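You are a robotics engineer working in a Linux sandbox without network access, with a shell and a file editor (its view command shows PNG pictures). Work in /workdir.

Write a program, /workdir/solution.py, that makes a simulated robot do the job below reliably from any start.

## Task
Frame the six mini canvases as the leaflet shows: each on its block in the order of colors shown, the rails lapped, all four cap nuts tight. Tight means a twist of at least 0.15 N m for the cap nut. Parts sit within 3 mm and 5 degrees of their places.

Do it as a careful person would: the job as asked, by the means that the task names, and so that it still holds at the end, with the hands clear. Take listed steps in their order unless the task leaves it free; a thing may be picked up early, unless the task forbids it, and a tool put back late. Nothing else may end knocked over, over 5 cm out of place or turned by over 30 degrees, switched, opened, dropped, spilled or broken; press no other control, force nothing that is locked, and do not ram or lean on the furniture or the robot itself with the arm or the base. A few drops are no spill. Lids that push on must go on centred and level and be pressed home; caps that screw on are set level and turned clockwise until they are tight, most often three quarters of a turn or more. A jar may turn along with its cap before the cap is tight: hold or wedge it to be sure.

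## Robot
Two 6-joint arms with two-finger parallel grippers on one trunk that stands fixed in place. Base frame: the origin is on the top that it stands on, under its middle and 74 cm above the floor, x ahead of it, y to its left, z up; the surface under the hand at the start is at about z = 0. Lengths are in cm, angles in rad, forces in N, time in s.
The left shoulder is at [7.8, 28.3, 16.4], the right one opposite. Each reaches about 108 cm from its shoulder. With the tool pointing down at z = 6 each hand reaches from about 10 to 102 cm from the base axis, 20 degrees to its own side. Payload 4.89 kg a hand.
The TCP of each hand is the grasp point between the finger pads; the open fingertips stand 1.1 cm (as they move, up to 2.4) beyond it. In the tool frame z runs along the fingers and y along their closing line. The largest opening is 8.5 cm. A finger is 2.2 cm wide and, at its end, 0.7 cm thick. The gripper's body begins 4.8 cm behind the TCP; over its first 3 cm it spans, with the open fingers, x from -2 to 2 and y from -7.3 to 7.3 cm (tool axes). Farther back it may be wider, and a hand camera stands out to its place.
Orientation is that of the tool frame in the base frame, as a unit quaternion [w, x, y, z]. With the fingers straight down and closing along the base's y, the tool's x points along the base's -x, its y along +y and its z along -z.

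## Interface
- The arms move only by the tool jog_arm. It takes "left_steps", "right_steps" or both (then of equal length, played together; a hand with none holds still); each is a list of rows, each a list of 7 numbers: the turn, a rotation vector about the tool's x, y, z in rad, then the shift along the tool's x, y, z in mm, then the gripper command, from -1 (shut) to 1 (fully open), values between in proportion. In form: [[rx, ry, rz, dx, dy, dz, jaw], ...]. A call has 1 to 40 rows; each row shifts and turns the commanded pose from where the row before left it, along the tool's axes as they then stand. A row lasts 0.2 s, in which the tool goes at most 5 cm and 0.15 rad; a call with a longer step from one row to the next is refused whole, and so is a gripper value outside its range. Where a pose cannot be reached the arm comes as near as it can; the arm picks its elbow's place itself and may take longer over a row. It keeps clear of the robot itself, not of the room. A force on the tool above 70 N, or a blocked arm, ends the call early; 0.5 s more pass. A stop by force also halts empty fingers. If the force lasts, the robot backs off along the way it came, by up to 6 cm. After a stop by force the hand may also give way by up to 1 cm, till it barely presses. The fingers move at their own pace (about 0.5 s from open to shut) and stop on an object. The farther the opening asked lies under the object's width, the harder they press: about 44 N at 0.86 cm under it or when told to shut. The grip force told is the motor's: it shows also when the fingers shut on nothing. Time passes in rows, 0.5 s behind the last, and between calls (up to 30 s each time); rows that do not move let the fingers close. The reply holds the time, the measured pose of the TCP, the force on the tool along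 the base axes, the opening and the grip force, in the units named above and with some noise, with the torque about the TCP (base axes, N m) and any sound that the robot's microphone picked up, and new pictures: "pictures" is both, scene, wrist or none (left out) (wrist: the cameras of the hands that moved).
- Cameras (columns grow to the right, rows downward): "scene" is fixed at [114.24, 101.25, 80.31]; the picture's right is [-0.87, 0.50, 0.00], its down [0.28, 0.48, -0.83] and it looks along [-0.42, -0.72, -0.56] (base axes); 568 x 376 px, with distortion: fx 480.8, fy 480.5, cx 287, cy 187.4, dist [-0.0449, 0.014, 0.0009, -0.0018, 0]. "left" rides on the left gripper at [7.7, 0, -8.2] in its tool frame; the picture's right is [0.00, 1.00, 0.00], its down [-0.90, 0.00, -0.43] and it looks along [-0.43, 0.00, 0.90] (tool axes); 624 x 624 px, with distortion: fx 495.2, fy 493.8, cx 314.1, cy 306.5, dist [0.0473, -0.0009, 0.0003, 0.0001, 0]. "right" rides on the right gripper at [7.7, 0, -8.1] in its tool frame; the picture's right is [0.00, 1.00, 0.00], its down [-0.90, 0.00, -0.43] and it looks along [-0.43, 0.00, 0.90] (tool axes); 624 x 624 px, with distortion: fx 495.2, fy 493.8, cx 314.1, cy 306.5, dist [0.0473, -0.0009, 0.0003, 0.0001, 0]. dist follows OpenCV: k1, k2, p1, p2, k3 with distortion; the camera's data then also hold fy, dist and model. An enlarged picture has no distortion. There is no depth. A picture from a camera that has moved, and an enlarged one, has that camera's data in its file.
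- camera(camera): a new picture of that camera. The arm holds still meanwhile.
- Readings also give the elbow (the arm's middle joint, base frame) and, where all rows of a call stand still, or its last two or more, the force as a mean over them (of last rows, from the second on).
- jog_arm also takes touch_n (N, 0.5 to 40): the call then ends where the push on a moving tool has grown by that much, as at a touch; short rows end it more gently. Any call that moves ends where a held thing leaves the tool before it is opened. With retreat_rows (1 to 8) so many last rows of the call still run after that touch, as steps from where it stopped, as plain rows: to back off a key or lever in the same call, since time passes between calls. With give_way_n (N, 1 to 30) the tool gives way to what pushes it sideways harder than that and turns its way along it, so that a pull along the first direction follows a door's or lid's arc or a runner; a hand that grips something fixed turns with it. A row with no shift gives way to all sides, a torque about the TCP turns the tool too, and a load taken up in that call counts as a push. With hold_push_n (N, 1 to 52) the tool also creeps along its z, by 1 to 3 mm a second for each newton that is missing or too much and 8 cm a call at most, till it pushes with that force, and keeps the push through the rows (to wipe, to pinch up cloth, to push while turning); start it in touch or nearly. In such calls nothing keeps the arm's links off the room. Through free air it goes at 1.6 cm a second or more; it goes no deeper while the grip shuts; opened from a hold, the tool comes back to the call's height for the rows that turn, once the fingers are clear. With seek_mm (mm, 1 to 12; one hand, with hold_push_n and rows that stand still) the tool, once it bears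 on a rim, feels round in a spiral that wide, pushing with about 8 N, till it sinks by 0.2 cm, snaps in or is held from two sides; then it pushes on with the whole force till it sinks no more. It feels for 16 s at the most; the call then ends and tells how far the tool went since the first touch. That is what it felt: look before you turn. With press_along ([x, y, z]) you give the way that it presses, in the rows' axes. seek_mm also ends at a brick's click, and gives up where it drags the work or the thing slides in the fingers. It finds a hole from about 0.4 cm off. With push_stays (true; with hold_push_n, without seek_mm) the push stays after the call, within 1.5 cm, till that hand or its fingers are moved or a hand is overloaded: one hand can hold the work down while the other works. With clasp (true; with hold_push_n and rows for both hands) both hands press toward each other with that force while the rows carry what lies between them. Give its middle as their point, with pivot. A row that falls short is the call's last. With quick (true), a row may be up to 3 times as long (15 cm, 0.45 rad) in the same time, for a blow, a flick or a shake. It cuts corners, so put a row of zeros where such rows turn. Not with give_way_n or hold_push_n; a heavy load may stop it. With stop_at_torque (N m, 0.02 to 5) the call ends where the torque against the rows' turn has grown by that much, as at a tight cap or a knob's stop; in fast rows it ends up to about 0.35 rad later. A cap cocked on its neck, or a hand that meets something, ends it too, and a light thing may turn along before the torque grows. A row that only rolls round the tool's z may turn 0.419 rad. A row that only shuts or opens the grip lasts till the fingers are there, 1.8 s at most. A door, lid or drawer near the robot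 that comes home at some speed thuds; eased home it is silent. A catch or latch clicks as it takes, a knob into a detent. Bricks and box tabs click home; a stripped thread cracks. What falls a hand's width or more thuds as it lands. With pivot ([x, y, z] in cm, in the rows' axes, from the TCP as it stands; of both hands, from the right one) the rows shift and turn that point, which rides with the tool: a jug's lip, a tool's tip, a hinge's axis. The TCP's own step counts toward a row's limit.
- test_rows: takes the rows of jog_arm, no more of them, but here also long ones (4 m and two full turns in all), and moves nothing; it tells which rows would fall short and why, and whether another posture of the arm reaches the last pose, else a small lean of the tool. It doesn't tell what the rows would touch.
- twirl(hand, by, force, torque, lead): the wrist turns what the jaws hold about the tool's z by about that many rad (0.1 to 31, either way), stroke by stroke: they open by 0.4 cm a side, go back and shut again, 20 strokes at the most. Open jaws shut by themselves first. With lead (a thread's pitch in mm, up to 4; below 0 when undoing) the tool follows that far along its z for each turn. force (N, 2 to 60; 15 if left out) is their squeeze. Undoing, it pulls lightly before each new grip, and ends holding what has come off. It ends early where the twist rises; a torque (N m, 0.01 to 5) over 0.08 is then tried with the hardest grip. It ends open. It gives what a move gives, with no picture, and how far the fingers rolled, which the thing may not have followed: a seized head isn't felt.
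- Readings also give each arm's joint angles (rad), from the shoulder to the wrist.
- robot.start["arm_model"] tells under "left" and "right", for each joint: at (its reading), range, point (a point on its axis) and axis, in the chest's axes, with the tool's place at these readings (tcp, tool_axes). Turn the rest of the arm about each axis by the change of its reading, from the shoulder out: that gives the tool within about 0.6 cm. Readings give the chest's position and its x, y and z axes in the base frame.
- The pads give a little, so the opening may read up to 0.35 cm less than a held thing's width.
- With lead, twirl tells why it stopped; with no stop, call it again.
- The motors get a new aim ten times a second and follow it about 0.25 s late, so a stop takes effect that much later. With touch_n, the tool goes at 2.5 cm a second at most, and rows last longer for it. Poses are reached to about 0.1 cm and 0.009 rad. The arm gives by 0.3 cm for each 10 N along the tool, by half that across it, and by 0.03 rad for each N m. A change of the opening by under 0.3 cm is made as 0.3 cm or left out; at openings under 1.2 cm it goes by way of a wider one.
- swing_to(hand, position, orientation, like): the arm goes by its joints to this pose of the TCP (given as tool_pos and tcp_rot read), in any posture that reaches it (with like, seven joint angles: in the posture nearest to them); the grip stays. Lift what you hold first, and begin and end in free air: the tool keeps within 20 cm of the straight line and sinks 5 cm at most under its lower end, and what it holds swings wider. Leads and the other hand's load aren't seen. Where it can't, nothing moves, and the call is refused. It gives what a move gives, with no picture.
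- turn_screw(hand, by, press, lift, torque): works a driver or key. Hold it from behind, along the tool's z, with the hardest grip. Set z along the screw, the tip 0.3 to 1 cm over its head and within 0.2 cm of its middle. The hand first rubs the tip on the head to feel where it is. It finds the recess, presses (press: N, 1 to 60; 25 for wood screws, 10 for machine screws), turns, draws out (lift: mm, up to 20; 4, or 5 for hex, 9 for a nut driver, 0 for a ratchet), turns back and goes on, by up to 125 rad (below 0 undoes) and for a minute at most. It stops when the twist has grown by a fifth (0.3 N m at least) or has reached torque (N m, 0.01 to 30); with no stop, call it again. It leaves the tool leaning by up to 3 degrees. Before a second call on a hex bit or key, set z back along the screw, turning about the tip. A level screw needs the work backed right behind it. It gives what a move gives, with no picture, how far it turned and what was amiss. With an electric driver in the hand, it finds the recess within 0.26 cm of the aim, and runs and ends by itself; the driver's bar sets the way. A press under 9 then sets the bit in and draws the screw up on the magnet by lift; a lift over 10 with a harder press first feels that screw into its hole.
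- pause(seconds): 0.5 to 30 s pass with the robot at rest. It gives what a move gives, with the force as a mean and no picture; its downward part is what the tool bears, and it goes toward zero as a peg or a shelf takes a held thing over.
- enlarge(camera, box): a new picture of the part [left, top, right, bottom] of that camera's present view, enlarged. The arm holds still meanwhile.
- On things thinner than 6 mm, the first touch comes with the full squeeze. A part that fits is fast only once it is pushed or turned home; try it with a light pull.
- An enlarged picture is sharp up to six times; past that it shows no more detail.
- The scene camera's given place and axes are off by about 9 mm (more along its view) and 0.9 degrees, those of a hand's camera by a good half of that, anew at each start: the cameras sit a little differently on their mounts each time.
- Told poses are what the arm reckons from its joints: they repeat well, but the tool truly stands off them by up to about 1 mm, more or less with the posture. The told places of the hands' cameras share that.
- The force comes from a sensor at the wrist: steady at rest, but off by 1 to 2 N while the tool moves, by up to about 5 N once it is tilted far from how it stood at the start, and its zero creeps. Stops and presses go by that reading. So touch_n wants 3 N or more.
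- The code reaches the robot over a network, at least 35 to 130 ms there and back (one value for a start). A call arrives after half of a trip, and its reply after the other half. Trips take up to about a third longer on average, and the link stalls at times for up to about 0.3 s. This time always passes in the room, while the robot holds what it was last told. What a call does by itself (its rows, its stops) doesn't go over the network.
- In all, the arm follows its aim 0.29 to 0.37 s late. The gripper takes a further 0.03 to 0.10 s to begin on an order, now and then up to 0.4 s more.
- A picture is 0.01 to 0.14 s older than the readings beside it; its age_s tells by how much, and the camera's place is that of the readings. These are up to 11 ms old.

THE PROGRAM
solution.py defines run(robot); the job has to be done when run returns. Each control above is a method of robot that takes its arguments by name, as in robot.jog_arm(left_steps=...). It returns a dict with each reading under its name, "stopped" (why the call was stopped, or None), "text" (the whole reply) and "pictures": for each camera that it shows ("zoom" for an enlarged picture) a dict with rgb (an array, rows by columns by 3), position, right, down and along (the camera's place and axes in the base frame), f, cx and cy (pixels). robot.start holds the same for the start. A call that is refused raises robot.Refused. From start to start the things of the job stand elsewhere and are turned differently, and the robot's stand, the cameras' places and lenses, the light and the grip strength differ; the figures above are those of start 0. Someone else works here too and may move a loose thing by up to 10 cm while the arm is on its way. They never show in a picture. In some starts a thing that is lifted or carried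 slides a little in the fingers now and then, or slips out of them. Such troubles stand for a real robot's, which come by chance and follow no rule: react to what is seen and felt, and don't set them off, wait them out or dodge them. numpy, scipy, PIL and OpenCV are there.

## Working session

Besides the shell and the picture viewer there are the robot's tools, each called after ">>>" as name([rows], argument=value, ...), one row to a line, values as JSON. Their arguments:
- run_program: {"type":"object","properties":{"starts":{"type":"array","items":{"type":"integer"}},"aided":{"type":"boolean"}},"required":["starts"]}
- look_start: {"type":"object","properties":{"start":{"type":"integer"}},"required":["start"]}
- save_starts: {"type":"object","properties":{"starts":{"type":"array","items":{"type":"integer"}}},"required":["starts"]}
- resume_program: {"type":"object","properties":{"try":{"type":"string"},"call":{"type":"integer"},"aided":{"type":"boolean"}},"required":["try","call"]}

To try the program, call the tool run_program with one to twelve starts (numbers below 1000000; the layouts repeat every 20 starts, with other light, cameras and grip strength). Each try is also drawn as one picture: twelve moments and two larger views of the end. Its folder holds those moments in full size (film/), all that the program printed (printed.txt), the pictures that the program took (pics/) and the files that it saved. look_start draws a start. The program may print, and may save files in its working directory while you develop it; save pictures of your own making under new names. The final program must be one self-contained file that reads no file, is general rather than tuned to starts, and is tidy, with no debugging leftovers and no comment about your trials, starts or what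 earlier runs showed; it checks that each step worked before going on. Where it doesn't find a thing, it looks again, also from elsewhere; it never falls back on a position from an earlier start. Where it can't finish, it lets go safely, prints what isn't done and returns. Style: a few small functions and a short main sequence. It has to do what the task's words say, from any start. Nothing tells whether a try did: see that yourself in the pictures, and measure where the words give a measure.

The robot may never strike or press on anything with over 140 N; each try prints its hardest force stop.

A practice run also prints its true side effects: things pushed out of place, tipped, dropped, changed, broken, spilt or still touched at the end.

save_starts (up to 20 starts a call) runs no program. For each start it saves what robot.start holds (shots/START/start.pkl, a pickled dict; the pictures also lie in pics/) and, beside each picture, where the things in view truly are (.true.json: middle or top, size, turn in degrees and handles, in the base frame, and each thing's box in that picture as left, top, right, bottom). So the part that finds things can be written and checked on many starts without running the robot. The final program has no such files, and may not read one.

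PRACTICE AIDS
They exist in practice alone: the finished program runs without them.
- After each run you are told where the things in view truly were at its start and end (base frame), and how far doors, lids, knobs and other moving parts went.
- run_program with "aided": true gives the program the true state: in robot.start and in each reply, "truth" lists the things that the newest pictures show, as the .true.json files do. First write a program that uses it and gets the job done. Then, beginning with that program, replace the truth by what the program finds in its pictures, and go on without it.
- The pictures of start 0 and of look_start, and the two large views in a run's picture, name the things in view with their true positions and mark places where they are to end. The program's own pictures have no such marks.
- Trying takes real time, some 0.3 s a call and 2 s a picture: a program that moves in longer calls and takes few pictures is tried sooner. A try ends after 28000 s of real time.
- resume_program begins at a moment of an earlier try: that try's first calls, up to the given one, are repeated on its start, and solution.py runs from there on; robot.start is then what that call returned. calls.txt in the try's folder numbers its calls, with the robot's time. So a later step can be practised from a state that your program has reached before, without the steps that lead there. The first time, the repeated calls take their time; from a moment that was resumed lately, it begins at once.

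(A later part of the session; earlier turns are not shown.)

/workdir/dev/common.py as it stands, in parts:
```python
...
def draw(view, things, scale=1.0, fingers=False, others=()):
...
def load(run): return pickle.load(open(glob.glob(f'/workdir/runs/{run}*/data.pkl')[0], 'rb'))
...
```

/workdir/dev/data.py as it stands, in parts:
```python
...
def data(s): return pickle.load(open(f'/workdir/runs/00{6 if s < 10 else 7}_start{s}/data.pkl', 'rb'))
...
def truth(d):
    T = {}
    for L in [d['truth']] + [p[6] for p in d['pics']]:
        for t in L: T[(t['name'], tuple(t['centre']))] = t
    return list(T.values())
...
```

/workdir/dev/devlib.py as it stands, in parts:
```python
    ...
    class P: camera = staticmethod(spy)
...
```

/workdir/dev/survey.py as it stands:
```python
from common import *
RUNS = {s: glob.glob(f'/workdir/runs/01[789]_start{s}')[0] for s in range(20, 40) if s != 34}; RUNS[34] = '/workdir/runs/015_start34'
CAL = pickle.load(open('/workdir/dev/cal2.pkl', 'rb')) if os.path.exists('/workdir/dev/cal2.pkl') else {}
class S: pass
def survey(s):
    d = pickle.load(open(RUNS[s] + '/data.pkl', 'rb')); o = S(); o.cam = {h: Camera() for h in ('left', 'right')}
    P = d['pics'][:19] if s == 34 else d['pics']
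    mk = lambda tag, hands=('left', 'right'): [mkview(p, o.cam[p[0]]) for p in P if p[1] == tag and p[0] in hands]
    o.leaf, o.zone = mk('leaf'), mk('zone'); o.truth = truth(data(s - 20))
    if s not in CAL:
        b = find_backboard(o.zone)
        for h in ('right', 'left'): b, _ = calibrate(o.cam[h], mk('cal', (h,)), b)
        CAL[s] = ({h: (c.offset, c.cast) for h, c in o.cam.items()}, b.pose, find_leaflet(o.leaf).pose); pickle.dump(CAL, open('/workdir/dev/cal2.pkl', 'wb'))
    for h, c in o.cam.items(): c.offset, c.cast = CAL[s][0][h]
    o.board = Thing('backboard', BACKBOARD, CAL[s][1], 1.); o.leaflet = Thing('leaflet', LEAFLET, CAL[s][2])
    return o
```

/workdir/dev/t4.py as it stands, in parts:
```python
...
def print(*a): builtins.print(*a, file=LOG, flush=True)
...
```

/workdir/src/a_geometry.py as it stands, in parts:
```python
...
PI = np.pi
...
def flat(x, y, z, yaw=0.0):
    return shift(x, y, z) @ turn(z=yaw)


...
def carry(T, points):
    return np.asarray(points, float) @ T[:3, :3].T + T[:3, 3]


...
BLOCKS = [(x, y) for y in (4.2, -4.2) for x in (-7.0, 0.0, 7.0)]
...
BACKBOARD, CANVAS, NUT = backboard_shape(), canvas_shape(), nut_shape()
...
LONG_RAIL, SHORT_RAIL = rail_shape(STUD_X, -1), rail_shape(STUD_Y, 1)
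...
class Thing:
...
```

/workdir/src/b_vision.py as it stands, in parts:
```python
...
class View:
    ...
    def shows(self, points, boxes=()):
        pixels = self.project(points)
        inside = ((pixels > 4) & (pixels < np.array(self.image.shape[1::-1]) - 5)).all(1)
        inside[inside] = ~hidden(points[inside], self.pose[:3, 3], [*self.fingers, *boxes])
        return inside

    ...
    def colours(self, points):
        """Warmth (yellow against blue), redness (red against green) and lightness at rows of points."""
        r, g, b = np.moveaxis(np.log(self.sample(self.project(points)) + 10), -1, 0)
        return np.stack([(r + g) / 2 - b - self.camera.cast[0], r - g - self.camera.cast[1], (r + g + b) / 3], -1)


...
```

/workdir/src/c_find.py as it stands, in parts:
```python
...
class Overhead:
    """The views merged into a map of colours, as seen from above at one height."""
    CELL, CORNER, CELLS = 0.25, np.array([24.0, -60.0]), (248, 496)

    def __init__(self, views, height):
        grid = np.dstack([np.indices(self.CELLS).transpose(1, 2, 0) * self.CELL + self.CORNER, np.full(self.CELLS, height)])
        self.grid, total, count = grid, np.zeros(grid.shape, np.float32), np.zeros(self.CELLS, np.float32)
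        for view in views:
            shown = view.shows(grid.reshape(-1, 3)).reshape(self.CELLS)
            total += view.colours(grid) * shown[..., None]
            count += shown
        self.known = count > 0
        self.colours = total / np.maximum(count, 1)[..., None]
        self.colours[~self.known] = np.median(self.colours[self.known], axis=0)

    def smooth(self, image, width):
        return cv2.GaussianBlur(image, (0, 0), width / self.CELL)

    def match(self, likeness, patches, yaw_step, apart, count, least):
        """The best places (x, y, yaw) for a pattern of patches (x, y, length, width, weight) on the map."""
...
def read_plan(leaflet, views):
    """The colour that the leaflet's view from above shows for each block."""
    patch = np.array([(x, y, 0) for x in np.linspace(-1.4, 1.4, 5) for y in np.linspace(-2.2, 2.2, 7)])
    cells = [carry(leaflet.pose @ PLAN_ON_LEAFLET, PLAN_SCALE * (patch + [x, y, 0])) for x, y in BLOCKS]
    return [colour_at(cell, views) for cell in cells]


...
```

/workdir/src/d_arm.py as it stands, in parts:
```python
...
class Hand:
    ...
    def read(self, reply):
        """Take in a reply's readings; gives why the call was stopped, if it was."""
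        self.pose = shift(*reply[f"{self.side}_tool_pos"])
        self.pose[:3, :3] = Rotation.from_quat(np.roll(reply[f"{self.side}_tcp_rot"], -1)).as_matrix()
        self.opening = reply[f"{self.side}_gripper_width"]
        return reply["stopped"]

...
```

```bash
cd /workdir; cat dev/data.py; cat dev/e2.py; head -c 3000 dev/truth.txt
```

```text
import pickle
def data(s): return pickle.load(open(f'/workdir/runs/00{6 if s < 10 else 7}_start{s}/data.pkl', 'rb'))
def pics(d, hand, tag): return [p for p in d['pics'] if p[0] == hand and p[1].startswith(tag)]
def truth(d):
    T = {}
    for L in [d['truth']] + [p[6] for p in d['pics']]:
        for t in L: T[(t['name'], tuple(t['centre']))] = t
    return list(T.values())
import json, glob
def shot(s): return pickle.load(open(f'/workdir/shots/{s}/start.pkl', 'rb'))
def shot_truth(s):
    T = {}
    for f in sorted(glob.glob(f'/workdir/shots/{s}/**/*.true.json', recursive=True)):
        L = json.load(open(f)); L = L if isinstance(L, list) else L.get('things', L)
        for t in L: T[(t['name'], tuple(t['centre']))] = t
    return list(T.values())

def run(robot):
    try: main(robot)
    except Exception: log(traceback.format_exc())
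    save()
def main(robot):
    b = Bench(robot); L, R = b.left, b.right
    T = robot.start['truth']
    b.park(L); b.park(R)
    TAG[0] = 'leaf'; b.look(R, aimed((23, 3, 13), 52, 2.5, -0.45))
    lf = dict(centre=[23.3, -1.9], yaw=87)
    b.leaflet = Thing('leaflet', LEAFLET, leaflet_pose(*lf['centre'][:2], lf['yaw']))
    TAG[0] = 'zone'
    for h, s in ((R, -1), (L, 1)):
        for y in (3, 20, 38): b.look(h, flat(46, s * y, 28) @ DOWN)
    B = [t for t in T if 'backb' in t['name']][0]
    b.board = Thing('backboard', BACKBOARD, flat(*B['centre'][:2], 0, np.radians(B['yaw'])))
    TAG[0] = 'cal'
    for h in (R, L): log('cal', h.side, b.calibrate(h), ps(b.board.pose), h.camera.offset[:3, 3], rotvec(h.camera.offset))
    b.loose = truth_things(T)
    TAG[0] = 'work'
    jobs = [(c, flat(*BLOCKS[i], CANVAS_SEAT, PI / 2)) for c, i in (('orange', 2), ('pink', 1), ('purple', 0), ('blue', 5), ('teal', 4), ('yellow', 3))]
    jobs += [('long', flat(0, s * STUD_Y, 2.4, 0)) for s in (1, -1)] + [('short', flat(s * STUD_X, 0, 2.4, PI / 2)) for s in (1, -1)]
    jobs += [('nut', flat(x, y, 4.1)) for x, y in STUDS]
    for name, seat in jobs:
      for attempt in range(3):
       try:
        part = [p for p in b.loose if name in p.name][0]
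        grip, goal = best_move(grips(part, b.hands, b.others(part), b.leaflet), lambda g: seat_goals(g, b.board.pose @ seat), b.fixed(), b.leaflet)
        seat = inv(b.board.pose) @ goal; h = grip.hand
        grip = pick(b, grip)
        tool = lower(b, grip, seat)
        if name == 'nut':
            h.look()
            for k in range(3):
                h.read(robot.twirl(hand=h.side, by=20, force=20, torque=0.25, lead=1.0))
                log('  twirl', err(h.pose, tool), {k: v for k, v in h.reply.items() if k not in robot.start or k in ('time', 'stopped', h.side + '_gripper_width', h.side + '_joint angles')})
                if k == 0: log(h.reply['text'][-400:].replace('\n', ' ; '))
                if h.reply['stopped']: break
        let_go(grip); check(b, grip, seat); break
       except Setback as e:
        log('SETBACK', e)
        if h.opening > grip.width - .5 and h.jaw < 2 * (grip.width - .5) / 8.5 - 1: return
        h.open_to(8.5); h.move(shift(z=12) @ h.pose); h.read(robot.jog_arm(**{h.side + '_steps': [[0] * 6 + [1]]}, pictures='both'))
        b.loose = [t for t in truth_things(h.reply['truth']) if t.pose[2, 3] < 2.1]
    b.park(L); b.park(R)
== start 0
   frame backboard [56.8, 1.0, 2.2] [27.4, 22.6, 4.3] -174.0 0 
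   long rail [59.2, -36.6, 1.9] [27.4, 2.2, 2.0] -176.0 0 
   short rail [59.8, -30.7, 1.9] [22.6, 2.2, 2.0] -176.0 0 
   long rail [58.4, -25.0, 1.9] [27.4, 2.2, 2.0] -176.0 0 
   short rail [59.0, -19.2, 1.9] [22.6, 2.2, 2.0] -176.0 0 
   purple mini canvas [49.5, 31.0, 1.5] [5.0, 7.0, 1.2] 90.0 0 
   pink mini canvas [58.4, 41.4, 1.5] [5.0, 7.0, 1.2] 8.0 0 
   orange mini canvas [49.5, 22.5, 1.5] [5.0, 7.0, 1.2] 90.0 0 
   yellow mini canvas [57.9, 22.3, 1.5] [5.0, 7.0, 1.2] -157.0 0 
   teal mini canvas [49.5, 39.5, 1.5] [5.0, 7.0, 1.2] 90.0 0 
   blue mini canvas [57.6, 31.5, 1.5] [5.0, 7.0, 1.2] 3.0 0 
   cap nut [69.5, 22.3, 1.6] [2.1, 2.0, 1.4] 90.0 0 
   cap nut [65.8, 28.3, 1.6] [2.1, 2.0, 1.4] 125.0 0 
   cap nut [71.0, 30.1, 1.6] [2.1, 2.0, 1.4] 101.0 0 
   cap nut [74.9, 38.8, 1.0] [2.1, 2.0, 1.4] 91.0 90 
   parts board [58.6, -27.9, 0.5] [23.0, 29.0, 0.9] 94.0 0 
== start 1
   frame backboard [50.2, 0.6, 2.2] [27.4, 22.6, 4.3] -12.0 0 
   long rail [49.3, -37.6, 1.9] [27.4, 2.2, 2.0] 170.0 0 
   short rail [51.3, -32.1, 1.9] [22.6, 2.2, 2.0] 170.0 0 
   long rail [51.3, -26.2, 1.9] [27.4, 2.2, 2.0] 170.0 0 
   short rail [48.0, -20.1, 1.9] [22.6, 2.2, 2.0] -12.0 0 
   purple mini canvas [44.5, 31.0, 1.5] [5.0, 7.0, 1.2] 90.0 0 
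   pink mini canvas [55.5, 39.5, 1.5] [5.0, 7.0, 1.2] 90.0 0 
   orange mini canvas [46.7, 20.1, 1.5] [5.0, 7.0, 1.2] -18.0 0 
   yellow mini canvas [58.7, 19.4, 1.5] [5.0, 7.0, 1.2] -91.0 0 
   teal mini canvas [44.5, 39.5, 1.5] [5.0, 7.0, 1.2] 90.0 0 
   blue mini canvas [54.0, 30.7, 1.5] [5.0, 7.0, 1.2] 175.0 0 
   cap nut [67.6, 35.8, 1.6] [2.1, 2.0, 1.4] 93.0 0 
   cap nut [69.9, 24.0, 1.0] [2.1, 2.0, 1.4] 85.0 90 
   cap nut [62.4, 30.1, 1.6] [2.1, 2.0, 1.4] -66.0 0 
   cap nut [59.9, 34.3, 1.6] [2.1, 2.0, 1.4] 125.0 0 
   parts board [50.8, -29.1, 0.5] [23.0, 29.0, 0.9] 80.0 0 
== start 2
   frame backboard [58.5, 0.1, 2.2] [27.4, 22.6, 4.3] 77.0 0 
   long rail [54.6, -40.0, 1.9] [27.4, 2.2, 2.0] -180.0 0 
   short rail [57.7, -33.1, 1.9] [22.6, 2.2, 2.0] -179.0 0 
   long rail [56.6, -27.3, 1.9] [27.4, 2.2, 2.0] -179.0 0 
   short rail [57.5, -21.5, 1.9] [22.6, 2.2, 2.0] -179.0 0 
   purple mini canvas [44.5, 31.0, 1.5] [5.0, 7.0, 1.2] 90.0 0 
   pink mini canvas [55.5, 39.5, 1.5] [5.0, 7.0, 1.2] 90.0 0 
   orange mini canvas [45.7, 20.7, 1.5] [5.0, 7.0, 1.2] -178.0 0 
   yellow mini canvas [55.5, 22.5, 1.5] [5.0, 7.0, 1.2] 90.0 0 
   teal mini canvas [46.6, 38.8, 1.5] [5.0, 7.0, 1.2] -80.0 0 
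   blue mini canvas [56.9, 30.8, 1.5] [5.0, 7.0, 1.2] -176.0 0 
   cap nut [66.1, 17.1, 1.0] [2.1, 2.0, 1.4] -5.0 90 
   cap nut [64.5, 28.1, 1.6] [2.1, 2.0, 1.4] 90.0 0 
   cap nut [62.1, 20.9, 1.6] [2.1, 2.0, 1.4] 164.0 0 
   cap nut [63.8, 38.1, 1.6] [2.1, 2.0, 1.4] -153.0 0 
   parts board [56.6, -30.2, 0.5] [23.0, 29.0, 0.9] 91.0 0 
== start 3
   frame backboard [47.6, 3.5, 2.2] [27.4, 22.6, 4.3] 90.0 0 
   long rail [48.9, -39.3, 
```

```bash
cd /workdir && cat > dev/t_tr.py <<'EOF'
from survey import *
for s in range(20,40):
    T = truth(data(s-20))
    print(s, [(t['name'][:12], t['centre'], t['yaw'], t.get('tilt')) for t in T if t.get('tilt') or ('nut' in t['name'] and abs(t['centre'][2]-1.6)>.05) or ('rail' in t['name'] and abs(t['centre'][2]-1.9)>.05) or ('canvas' in t['name'] and abs(t['centre'][2]-1.5)>.05)])
print(T[0]); print(set(t['name'] for s in range(20) for t in truth(data(s))))
o=survey(23); print(len(o.zone))
ims=[cv2.resize(draw(v,[]),None,fx=.6,fy=.6) for v in o.zone]
cv2.imwrite('/workdir/dev/v.png', np.vstack([np.hstack(ims[i:i+4]) for i in (0,4,8)]))
EOF
cd dev && python3 t_tr.py
```

```text
20 [('cap nut', [74.9, 38.8, 1.0], 91.0, 90)]
21 [('cap nut', [69.9, 24.0, 1.0], 85.0, 90)]
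22 [('cap nut', [66.1, 17.1, 1.0], -5.0, 90)]
23 [('short rail', [54.8, -15.1, 1.1], -5.0, 90), ('cap nut', [70.0, 22.0, 1.0], -92.0, 90)]
24 [('cap nut', [69.8, 34.8, 1.0], 99.0, 90)]
25 [('cap nut', [74.5, 18.2, 1.0], 58.0, 90), ('cap nut', [74.8, 27.2, 1.0], 83.0, 90)]
26 []
27 []
28 [('cap nut', [67.2, 18.0, 1.1], 137.0, 31)]
29 [('cap nut', [74.9, 38.3, 1.0], -94.0, 90)]
30 [('cap nut', [56.7, 17.4, 1.0], -175.0, 90)]
31 [('cap nut', [69.8, 19.7, 1.0], -90.0, 90)]
32 [('cap nut', [70.0, 40.1, 1.0], -88.0, 90)]
33 []
34 []
35 [('cap nut', [67.1, 17.2, 1.0], 178.0, 90)]
36 [('yellow mini ', [54.5, 18.5, 1.4], -90.0, 18), ('cap nut', [60.4, 17.1, 1.0], -5.0, 90), ('cap nut', [70.0, 30.9, 1.0], -83.0, 90)]
37 [('cap nut', [69.8, 32.8, 1.0], -94.0, 90), ('cap nut', [66.6, 18.1, 1.2], -53.0, 33)]
38 []
39 [('cap nut', [69.9, 38.9, 1.0], -94.0, 90)]
{'name': 'frame backboard', 'centre': [46.8, 2.7, 2.2], 'size': [27.4, 22.6, 4.3], 'yaw': 93.0, 'tilt': 0, 'foot_top_z': [0.0, 4.3]}
{'purple mini canvas', 'yellow mini canvas', 'short rail', 'paint-stained t-shirt', 'orange mini canvas', 'leaflet', 'long rail', 'frame backboard', 'teal mini canvas', 'blue mini canvas', 'pink mini canvas', 'parts board', 'cap nut'}
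12
```

View /workdir/dev/v.png

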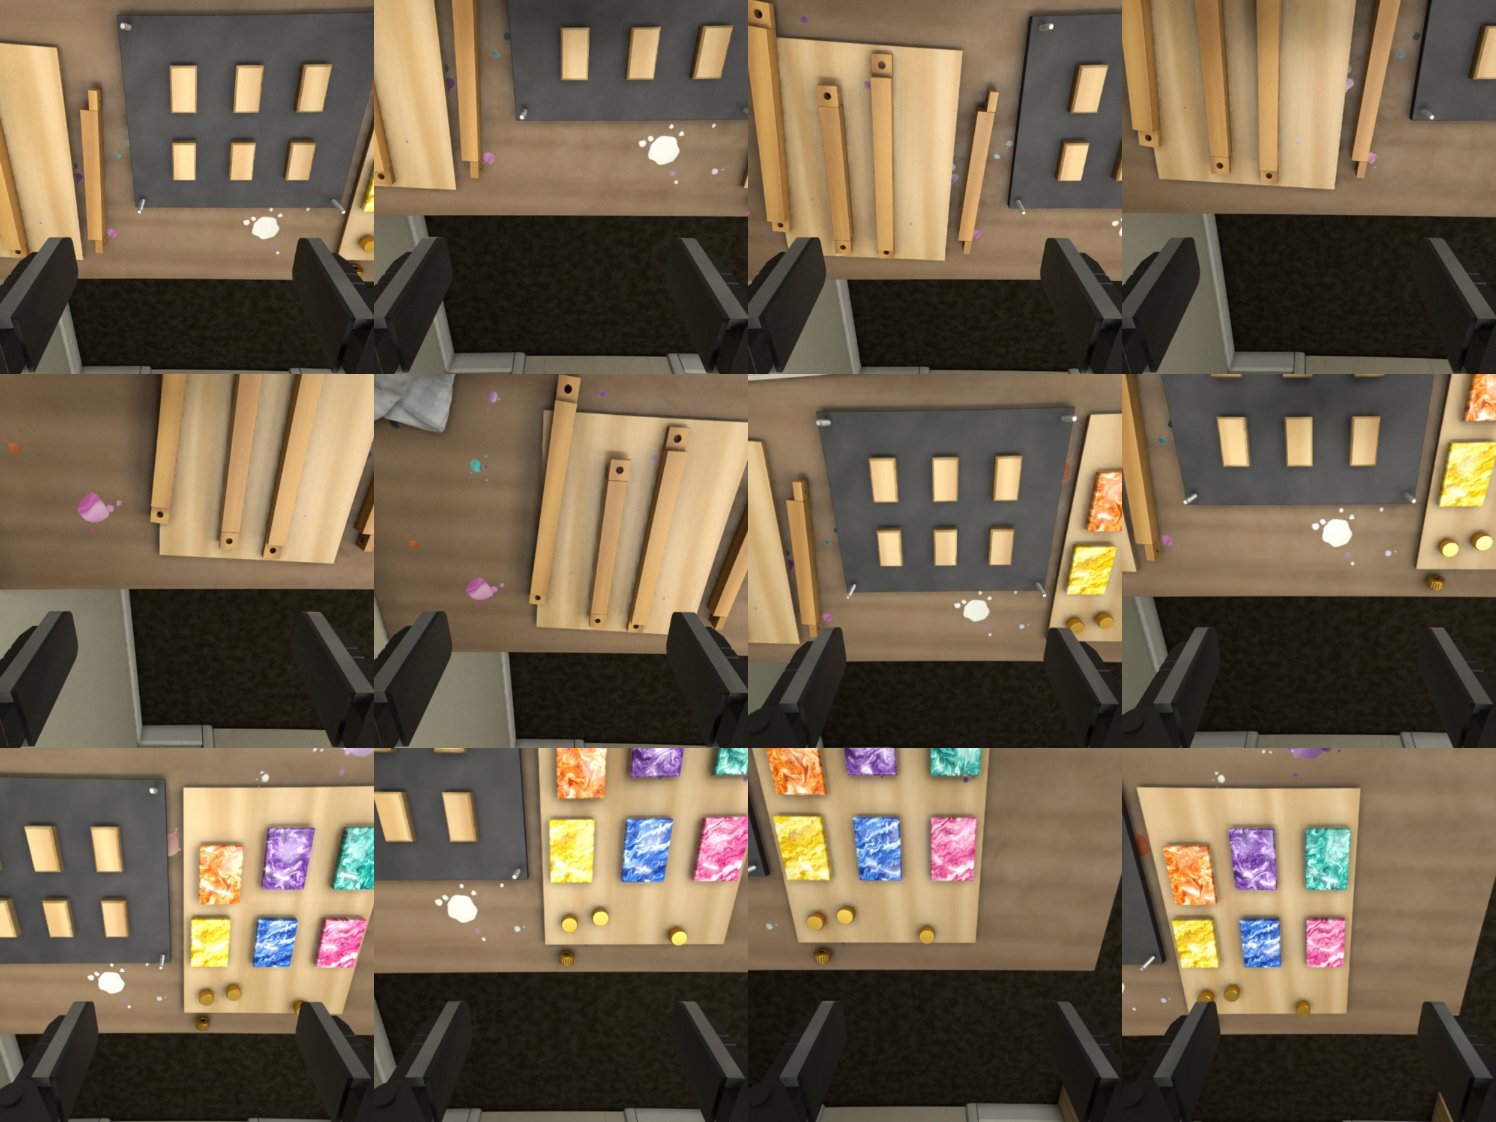

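```bash
cd /workdir && cat >> dev/survey.py <<'EOF'
def true_parts(T):
    out = []
    for t in T:
        n, c, yaw = t['name'], t['centre'], np.radians(t['yaw'])
        if 'canvas' in n: out.append(Thing(n.split()[0], CANVAS, flat(*c, yaw + PI / 2), t['tilt']))
        elif 'rail' in n: out.append(Thing(n, LONG_RAIL if 'long' in n else SHORT_RAIL, flat(*c, yaw), t['tilt']))
        elif 'nut' in n: out.append(Thing('nut', NUT, flat(*c, yaw), t['tilt']))
    return out
EOF
cat > dev/t_col.py <<'EOF'
from survey import *
from collections import defaultdict
C = defaultdict(list); maps = {}
for s in range(20,40):
    o = survey(s); top = Overhead(o.zone, 2.2); maps[s] = top.colours
    def at(P):
        ij = np.round((P[:, :2] - top.CORNER) / top.CELL).astype(int); return np.median(top.colours[ij[:, 0], ij[:, 1]], 0)
    for p in true_parts(o.truth):
        g = np.array([(x, y, 0) for x in np.linspace(-.3, .3, 7) for y in np.linspace(-.3, .3, 7)]) * p.shape.size
        C[p.name + ('*' if p.score else '')].append(at(carry(p.pose, g)))
    for t in o.truth:
        if t['name'] == 'parts board' and t['centre'][1] < 0:
            C['tray'].append(at(carry(flat(*t['centre'], np.radians(t['yaw'])), np.array([(x, y, 0) for x in np.linspace(-10, 10, 17) for y in (-13.8, 13.8)]))))
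    C['table'].append(at(np.array([(x, y, 0) for x in np.linspace(40, 65, 17) for y in (-48, 50)])))
    C['block'].append(at(carry(o.board.pose, [(x, y, 0) for x, y in BLOCKS])))
    for i, c in enumerate(read_plan(o.leaflet, o.leaf)): C[f'plan{i}'].append(c)
for k, v in C.items(): print(f'{k:12s}', len(v), np.mean(v, 0), np.min(v, 0), np.max(v, 0))
pickle.dump(maps, open('/tmp/maps.pkl', 'wb'))
EOF
cd dev && python3 t_col.py
```

```text
Traceback (most recent call last):
  File "/workdir/dev/t_col.py", line 8, in <module>
    for p in true_parts(o.truth):
             ~~~~~~~~~~^^^^^^^^^
  File "/workdir/dev/survey.py", line 20, in true_parts
    n, c, yaw = t['name'], t['centre'], np.radians(t['yaw'])
                                                   ~^^^^^^^
KeyError: 'yaw'
```

```bash
cd /workdir/dev && sed -i "s/np.radians(t\['yaw'\])$/np.radians(t.get('yaw', 0))/" survey.py && python3 t_col.py
```

```text
long rail    40 [0.546 0.216 4.934] [0.462 0.2   4.67 ] [0.625 0.231 5.14 ]
short rail   39 [0.534 0.226 4.935] [0.483 0.197 4.625] [0.609 0.261 5.234]
purple       20 [-0.316  0.255  5.054] [-0.371  0.202  4.88 ] [-0.275  0.309  5.289]
pink         20 [-0.023  0.548  5.2  ] [-0.065  0.277  5.068] [-0.     0.657  5.464]
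orange       20 [0.797 0.405 5.011] [0.529 0.203 4.767] [1.111 0.491 5.294]
yellow       19 [1.    0.091 5.112] [0.494 0.033 4.899] [1.43  0.143 5.401]
teal         20 [-0.25  -0.599  5.059] [-0.35  -0.822  4.875] [-0.187 -0.48   5.335]
blue         20 [-0.5   -0.285  5.067] [-0.581 -0.351  4.92 ] [-0.291 -0.192  5.344]
nut          62 [0.832 0.162 4.967] [0.37  0.01  4.577] [1.025 0.249 5.431]
nut*         18 [0.879 0.214 4.618] [0.689 0.16  4.386] [1.032 0.25  5.018]
tray         20 [0.346 0.156 4.777] [0.327 0.141 4.41 ] [0.373 0.17  5.028]
table        20 [0.314 0.161 4.698] [0.295 0.144 4.57 ] [0.33  0.168 5.023]
block        20 [0.344 0.132 5.244] [0.308 0.086 5.08 ] [0.387 0.154 5.398]
plan0        20 [-0.264  0.304  4.469] [-0.289  0.271  4.286] [-0.214  0.321  4.678]
plan1        20 [0.088 0.666 4.667] [0.071 0.624 4.481] [0.113 0.706 4.837]
plan2        20 [0.867 0.549 4.5  ] [0.752 0.496 4.303] [0.907 0.573 4.668]
plan3        20 [1.046 0.169 4.68 ] [0.908 0.154 4.485] [1.092 0.187 4.817]
plan4        20 [-0.223 -0.692  4.464] [-0.239 -0.731  4.275] [-0.199 -0.627  4.593]
plan5        20 [-0.493 -0.266  4.522] [-0.531 -0.291  4.35 ] [-0.409 -0.223  4.64 ]
short rail*  1 [0.54  0.243 5.024] [0.54  0.243 5.024] [0.54  0.243 5.024]
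yellow*      1 [1.278 0.132 4.896] [1.278 0.132 4.896] [1.278 0.132 4.896]
```

```bash
cd /workdir/dev && cat > t_col2.py <<'EOF'
from survey import *
maps = pickle.load(open('/tmp/maps.pkl', 'rb'))
for s in range(20,40):
    T = truth(data(s-20)); row = []
    for p in sorted(true_parts(T), key=lambda p: p.name):
        if p.name in ('orange', 'yellow', 'nut'):
            P = carry(p.pose, np.array([(x, y, 0) for x in np.linspace(-.3, .3, 7) for y in np.linspace(-.3, .3, 7)]) * p.shape.size)
            ij = np.round((P[:, :2] - Overhead.CORNER) / Overhead.CELL).astype(int); row.append(p.name[0] + str(np.round(np.median(maps[s][ij[:, 0], ij[:, 1]], 0), 2)))
    print(s, *row)
EOF
python3 t_col2.py
```

```text
20 n[1.   0.22 4.8 ] n[0.96 0.2  4.91] n[1.02 0.24 4.67] n[0.93 0.24 4.46] o[0.69 0.4  5.1 ] y[0.99 0.09 5.14]
21 n[0.9  0.18 4.9 ] n[0.91 0.23 4.58] n[0.75 0.15 5.07] n[0.64 0.11 5.21] o[0.93 0.45 4.95] y[1.43 0.13 4.92]
22 n[0.69 0.16 4.82] n[0.9  0.18 4.88] n[0.7  0.12 5.1 ] n[0.64 0.12 5.1 ] o[0.9  0.46 4.85] y[1.   0.12 5.06]
23 n[0.86 0.16 5.05] n[0.93 0.23 4.62] n[0.91 0.17 4.96] n[0.83 0.15 5.04] o[0.6  0.32 5.19] y[0.77 0.05 5.27]
24 n[0.96 0.23 4.49] n[0.98 0.21 4.83] n[1.   0.21 4.81] n[0.8  0.12 5.04] o[0.81 0.39 4.97] y[0.96 0.05 5.11]
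25 n[0.75 0.2  4.64] n[0.83 0.23 4.48] n[0.84 0.16 4.92] n[0.75 0.13 5.04] o[0.81 0.43 4.97] y[1.04 0.1  5.06]
26 n[0.74 0.12 5.1 ] n[0.87 0.14 5.01] n[0.37 0.01 5.43] n[0.72 0.09 5.15] o[0.77 0.38 5.09] y[0.7  0.03 5.31]
27 n[1.02 0.24 4.58] n[0.99 0.22 4.71] n[1.01 0.22 4.77] n[0.91 0.2  4.98] o[0.96 0.49 4.77] y[0.89 0.13 5.07]
28 n[0.99 0.24 4.39] n[0.84 0.14 5.01] n[0.87 0.16 4.98] n[0.79 0.12 5.07] o[0.61 0.36 5.13] y[1.08 0.1  5.1 ]
29 n[0.99 0.2  4.67] n[0.98 0.2  4.77] n[0.89 0.22 4.59] n[0.76 0.12 5.07] o[0.84 0.39 4.98] y[1.05 0.06 5.09]
30 n[0.87 0.18 4.87] n[0.63 0.13 5.27] n[0.75 0.19 4.71] n[0.59 0.14 5.08] o[0.78 0.44 5.  ] y[1.42 0.14 4.9 ]
31 n[0.65 0.11 5.22] n[0.71 0.12 5.08] n[0.81 0.15 5.  ] n[0.97 0.22 4.63] o[0.78 0.44 4.99] y[1.24 0.12 4.96]
32 n[0.44 0.08 5.34] n[0.68 0.12 5.22] n[0.8  0.17 5.08] n[0.77 0.17 5.02] o[0.53 0.2  5.29] y[0.49 0.03 5.4 ]
33 n[0.95 0.21 4.84] n[1.01 0.25 4.66] n[1.02 0.24 4.61] n[1.   0.23 4.74] o[0.86 0.42 4.99] y[1.08 0.12 5.08]
34 n[1.01 0.22 4.69] n[1.01 0.22 4.58] n[0.99 0.21 4.67] n[0.98 0.2  4.9 ] o[0.78 0.42 4.96] y[0.81 0.07 5.14]
35 n[0.75 0.18 4.8 ] n[0.81 0.16 4.95] n[0.72 0.13 5.1 ] n[0.56 0.06 5.23] o[1.11 0.47 4.87] y[1.   0.07 5.11]
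36 n[0.79 0.15 5.04] n[0.75 0.17 4.8 ] n[0.99 0.24 4.49] n[0.79 0.13 5.16] o[0.64 0.38 5.1 ] y[1.28 0.13 4.9 ]
37 n[0.97 0.24 4.58] n[0.9  0.18 4.99] n[1.03 0.25 4.39] n[0.75 0.13 5.12] o[0.98 0.49 4.91] y[1.33 0.11 5.04]
38 n[0.78 0.15 4.99] n[0.98 0.21 4.73] n[0.86 0.16 4.92] n[0.85 0.16 4.99] o[1.02 0.49 4.84] y[0.95 0.12 5.07]
39 n[0.93 0.19 4.97] n[0.68 0.11 5.16] n[0.7  0.12 5.14] n[0.96 0.23 4.65] o[0.53 0.29 5.25] y[0.76 0.05 5.28]
```

```bash
cd /workdir && python3 - <<'EOF'
import re
p='src/c_find.py'; s=open(p).read()
s=s.replace('''    """The views merged into a map of colours, as seen from above at one height."""''','''    """The views merged into a map of colours, as seen from above at one height; glare counts for little."""''')
s=s.replace('''            shown = view.shows(grid.reshape(-1, 3)).reshape(self.CELLS)
            total += view.colours(grid) * shown[..., None]
            count += shown
        self.known = count > 0
        self.colours = total / np.maximum(count, 1)[..., None]
''','''            colours = view.colours(grid)
            weight = view.shows(grid.reshape(-1, 3)).reshape(self.CELLS) * (0.2 + np.linalg.norm(colours[..., :2], axis=2)) ** 3
            total += colours * weight[..., None]
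            count += weight
        self.known = count > 0
        self.colours = total / np.maximum(count, 1e-6)[..., None]
''')
s=s.replace('''    def smooth(self, image, width):
        return cv2.GaussianBlur(image, (0, 0), width / self.CELL)

''','')
open(p,'w').write(s)
EOF
cd dev && cat > t_col3.py <<'EOF'
from survey import *
ims = []
for s in (32, 39, 26, 23):
    o = survey(s); top = Overhead(o.zone, 2.2)
    w, r, l = top.colours.transpose(2, 0, 1)
    along = np.clip(0.92 * w + 0.38 * r, 0, 0.62)
    paint = np.clip(np.hypot(w - 0.92 * along, r - 0.38 * along) / 0.25, 0, 1)
    rail = np.clip((w - 0.38) / 0.14, 0, 1) * (1 - paint)
    nut = np.clip((w - 0.45) / 0.3, 0, 1) * np.clip((0.42 * w - r) / 0.1, 0, 1)
    ims.append(np.hstack([paint, rail, nut]))
cv2.imwrite('v.png', (np.vstack(ims) * 255).astype(np.uint8))
EOF
python3 t_col3.py
```

```text
(no output)
```

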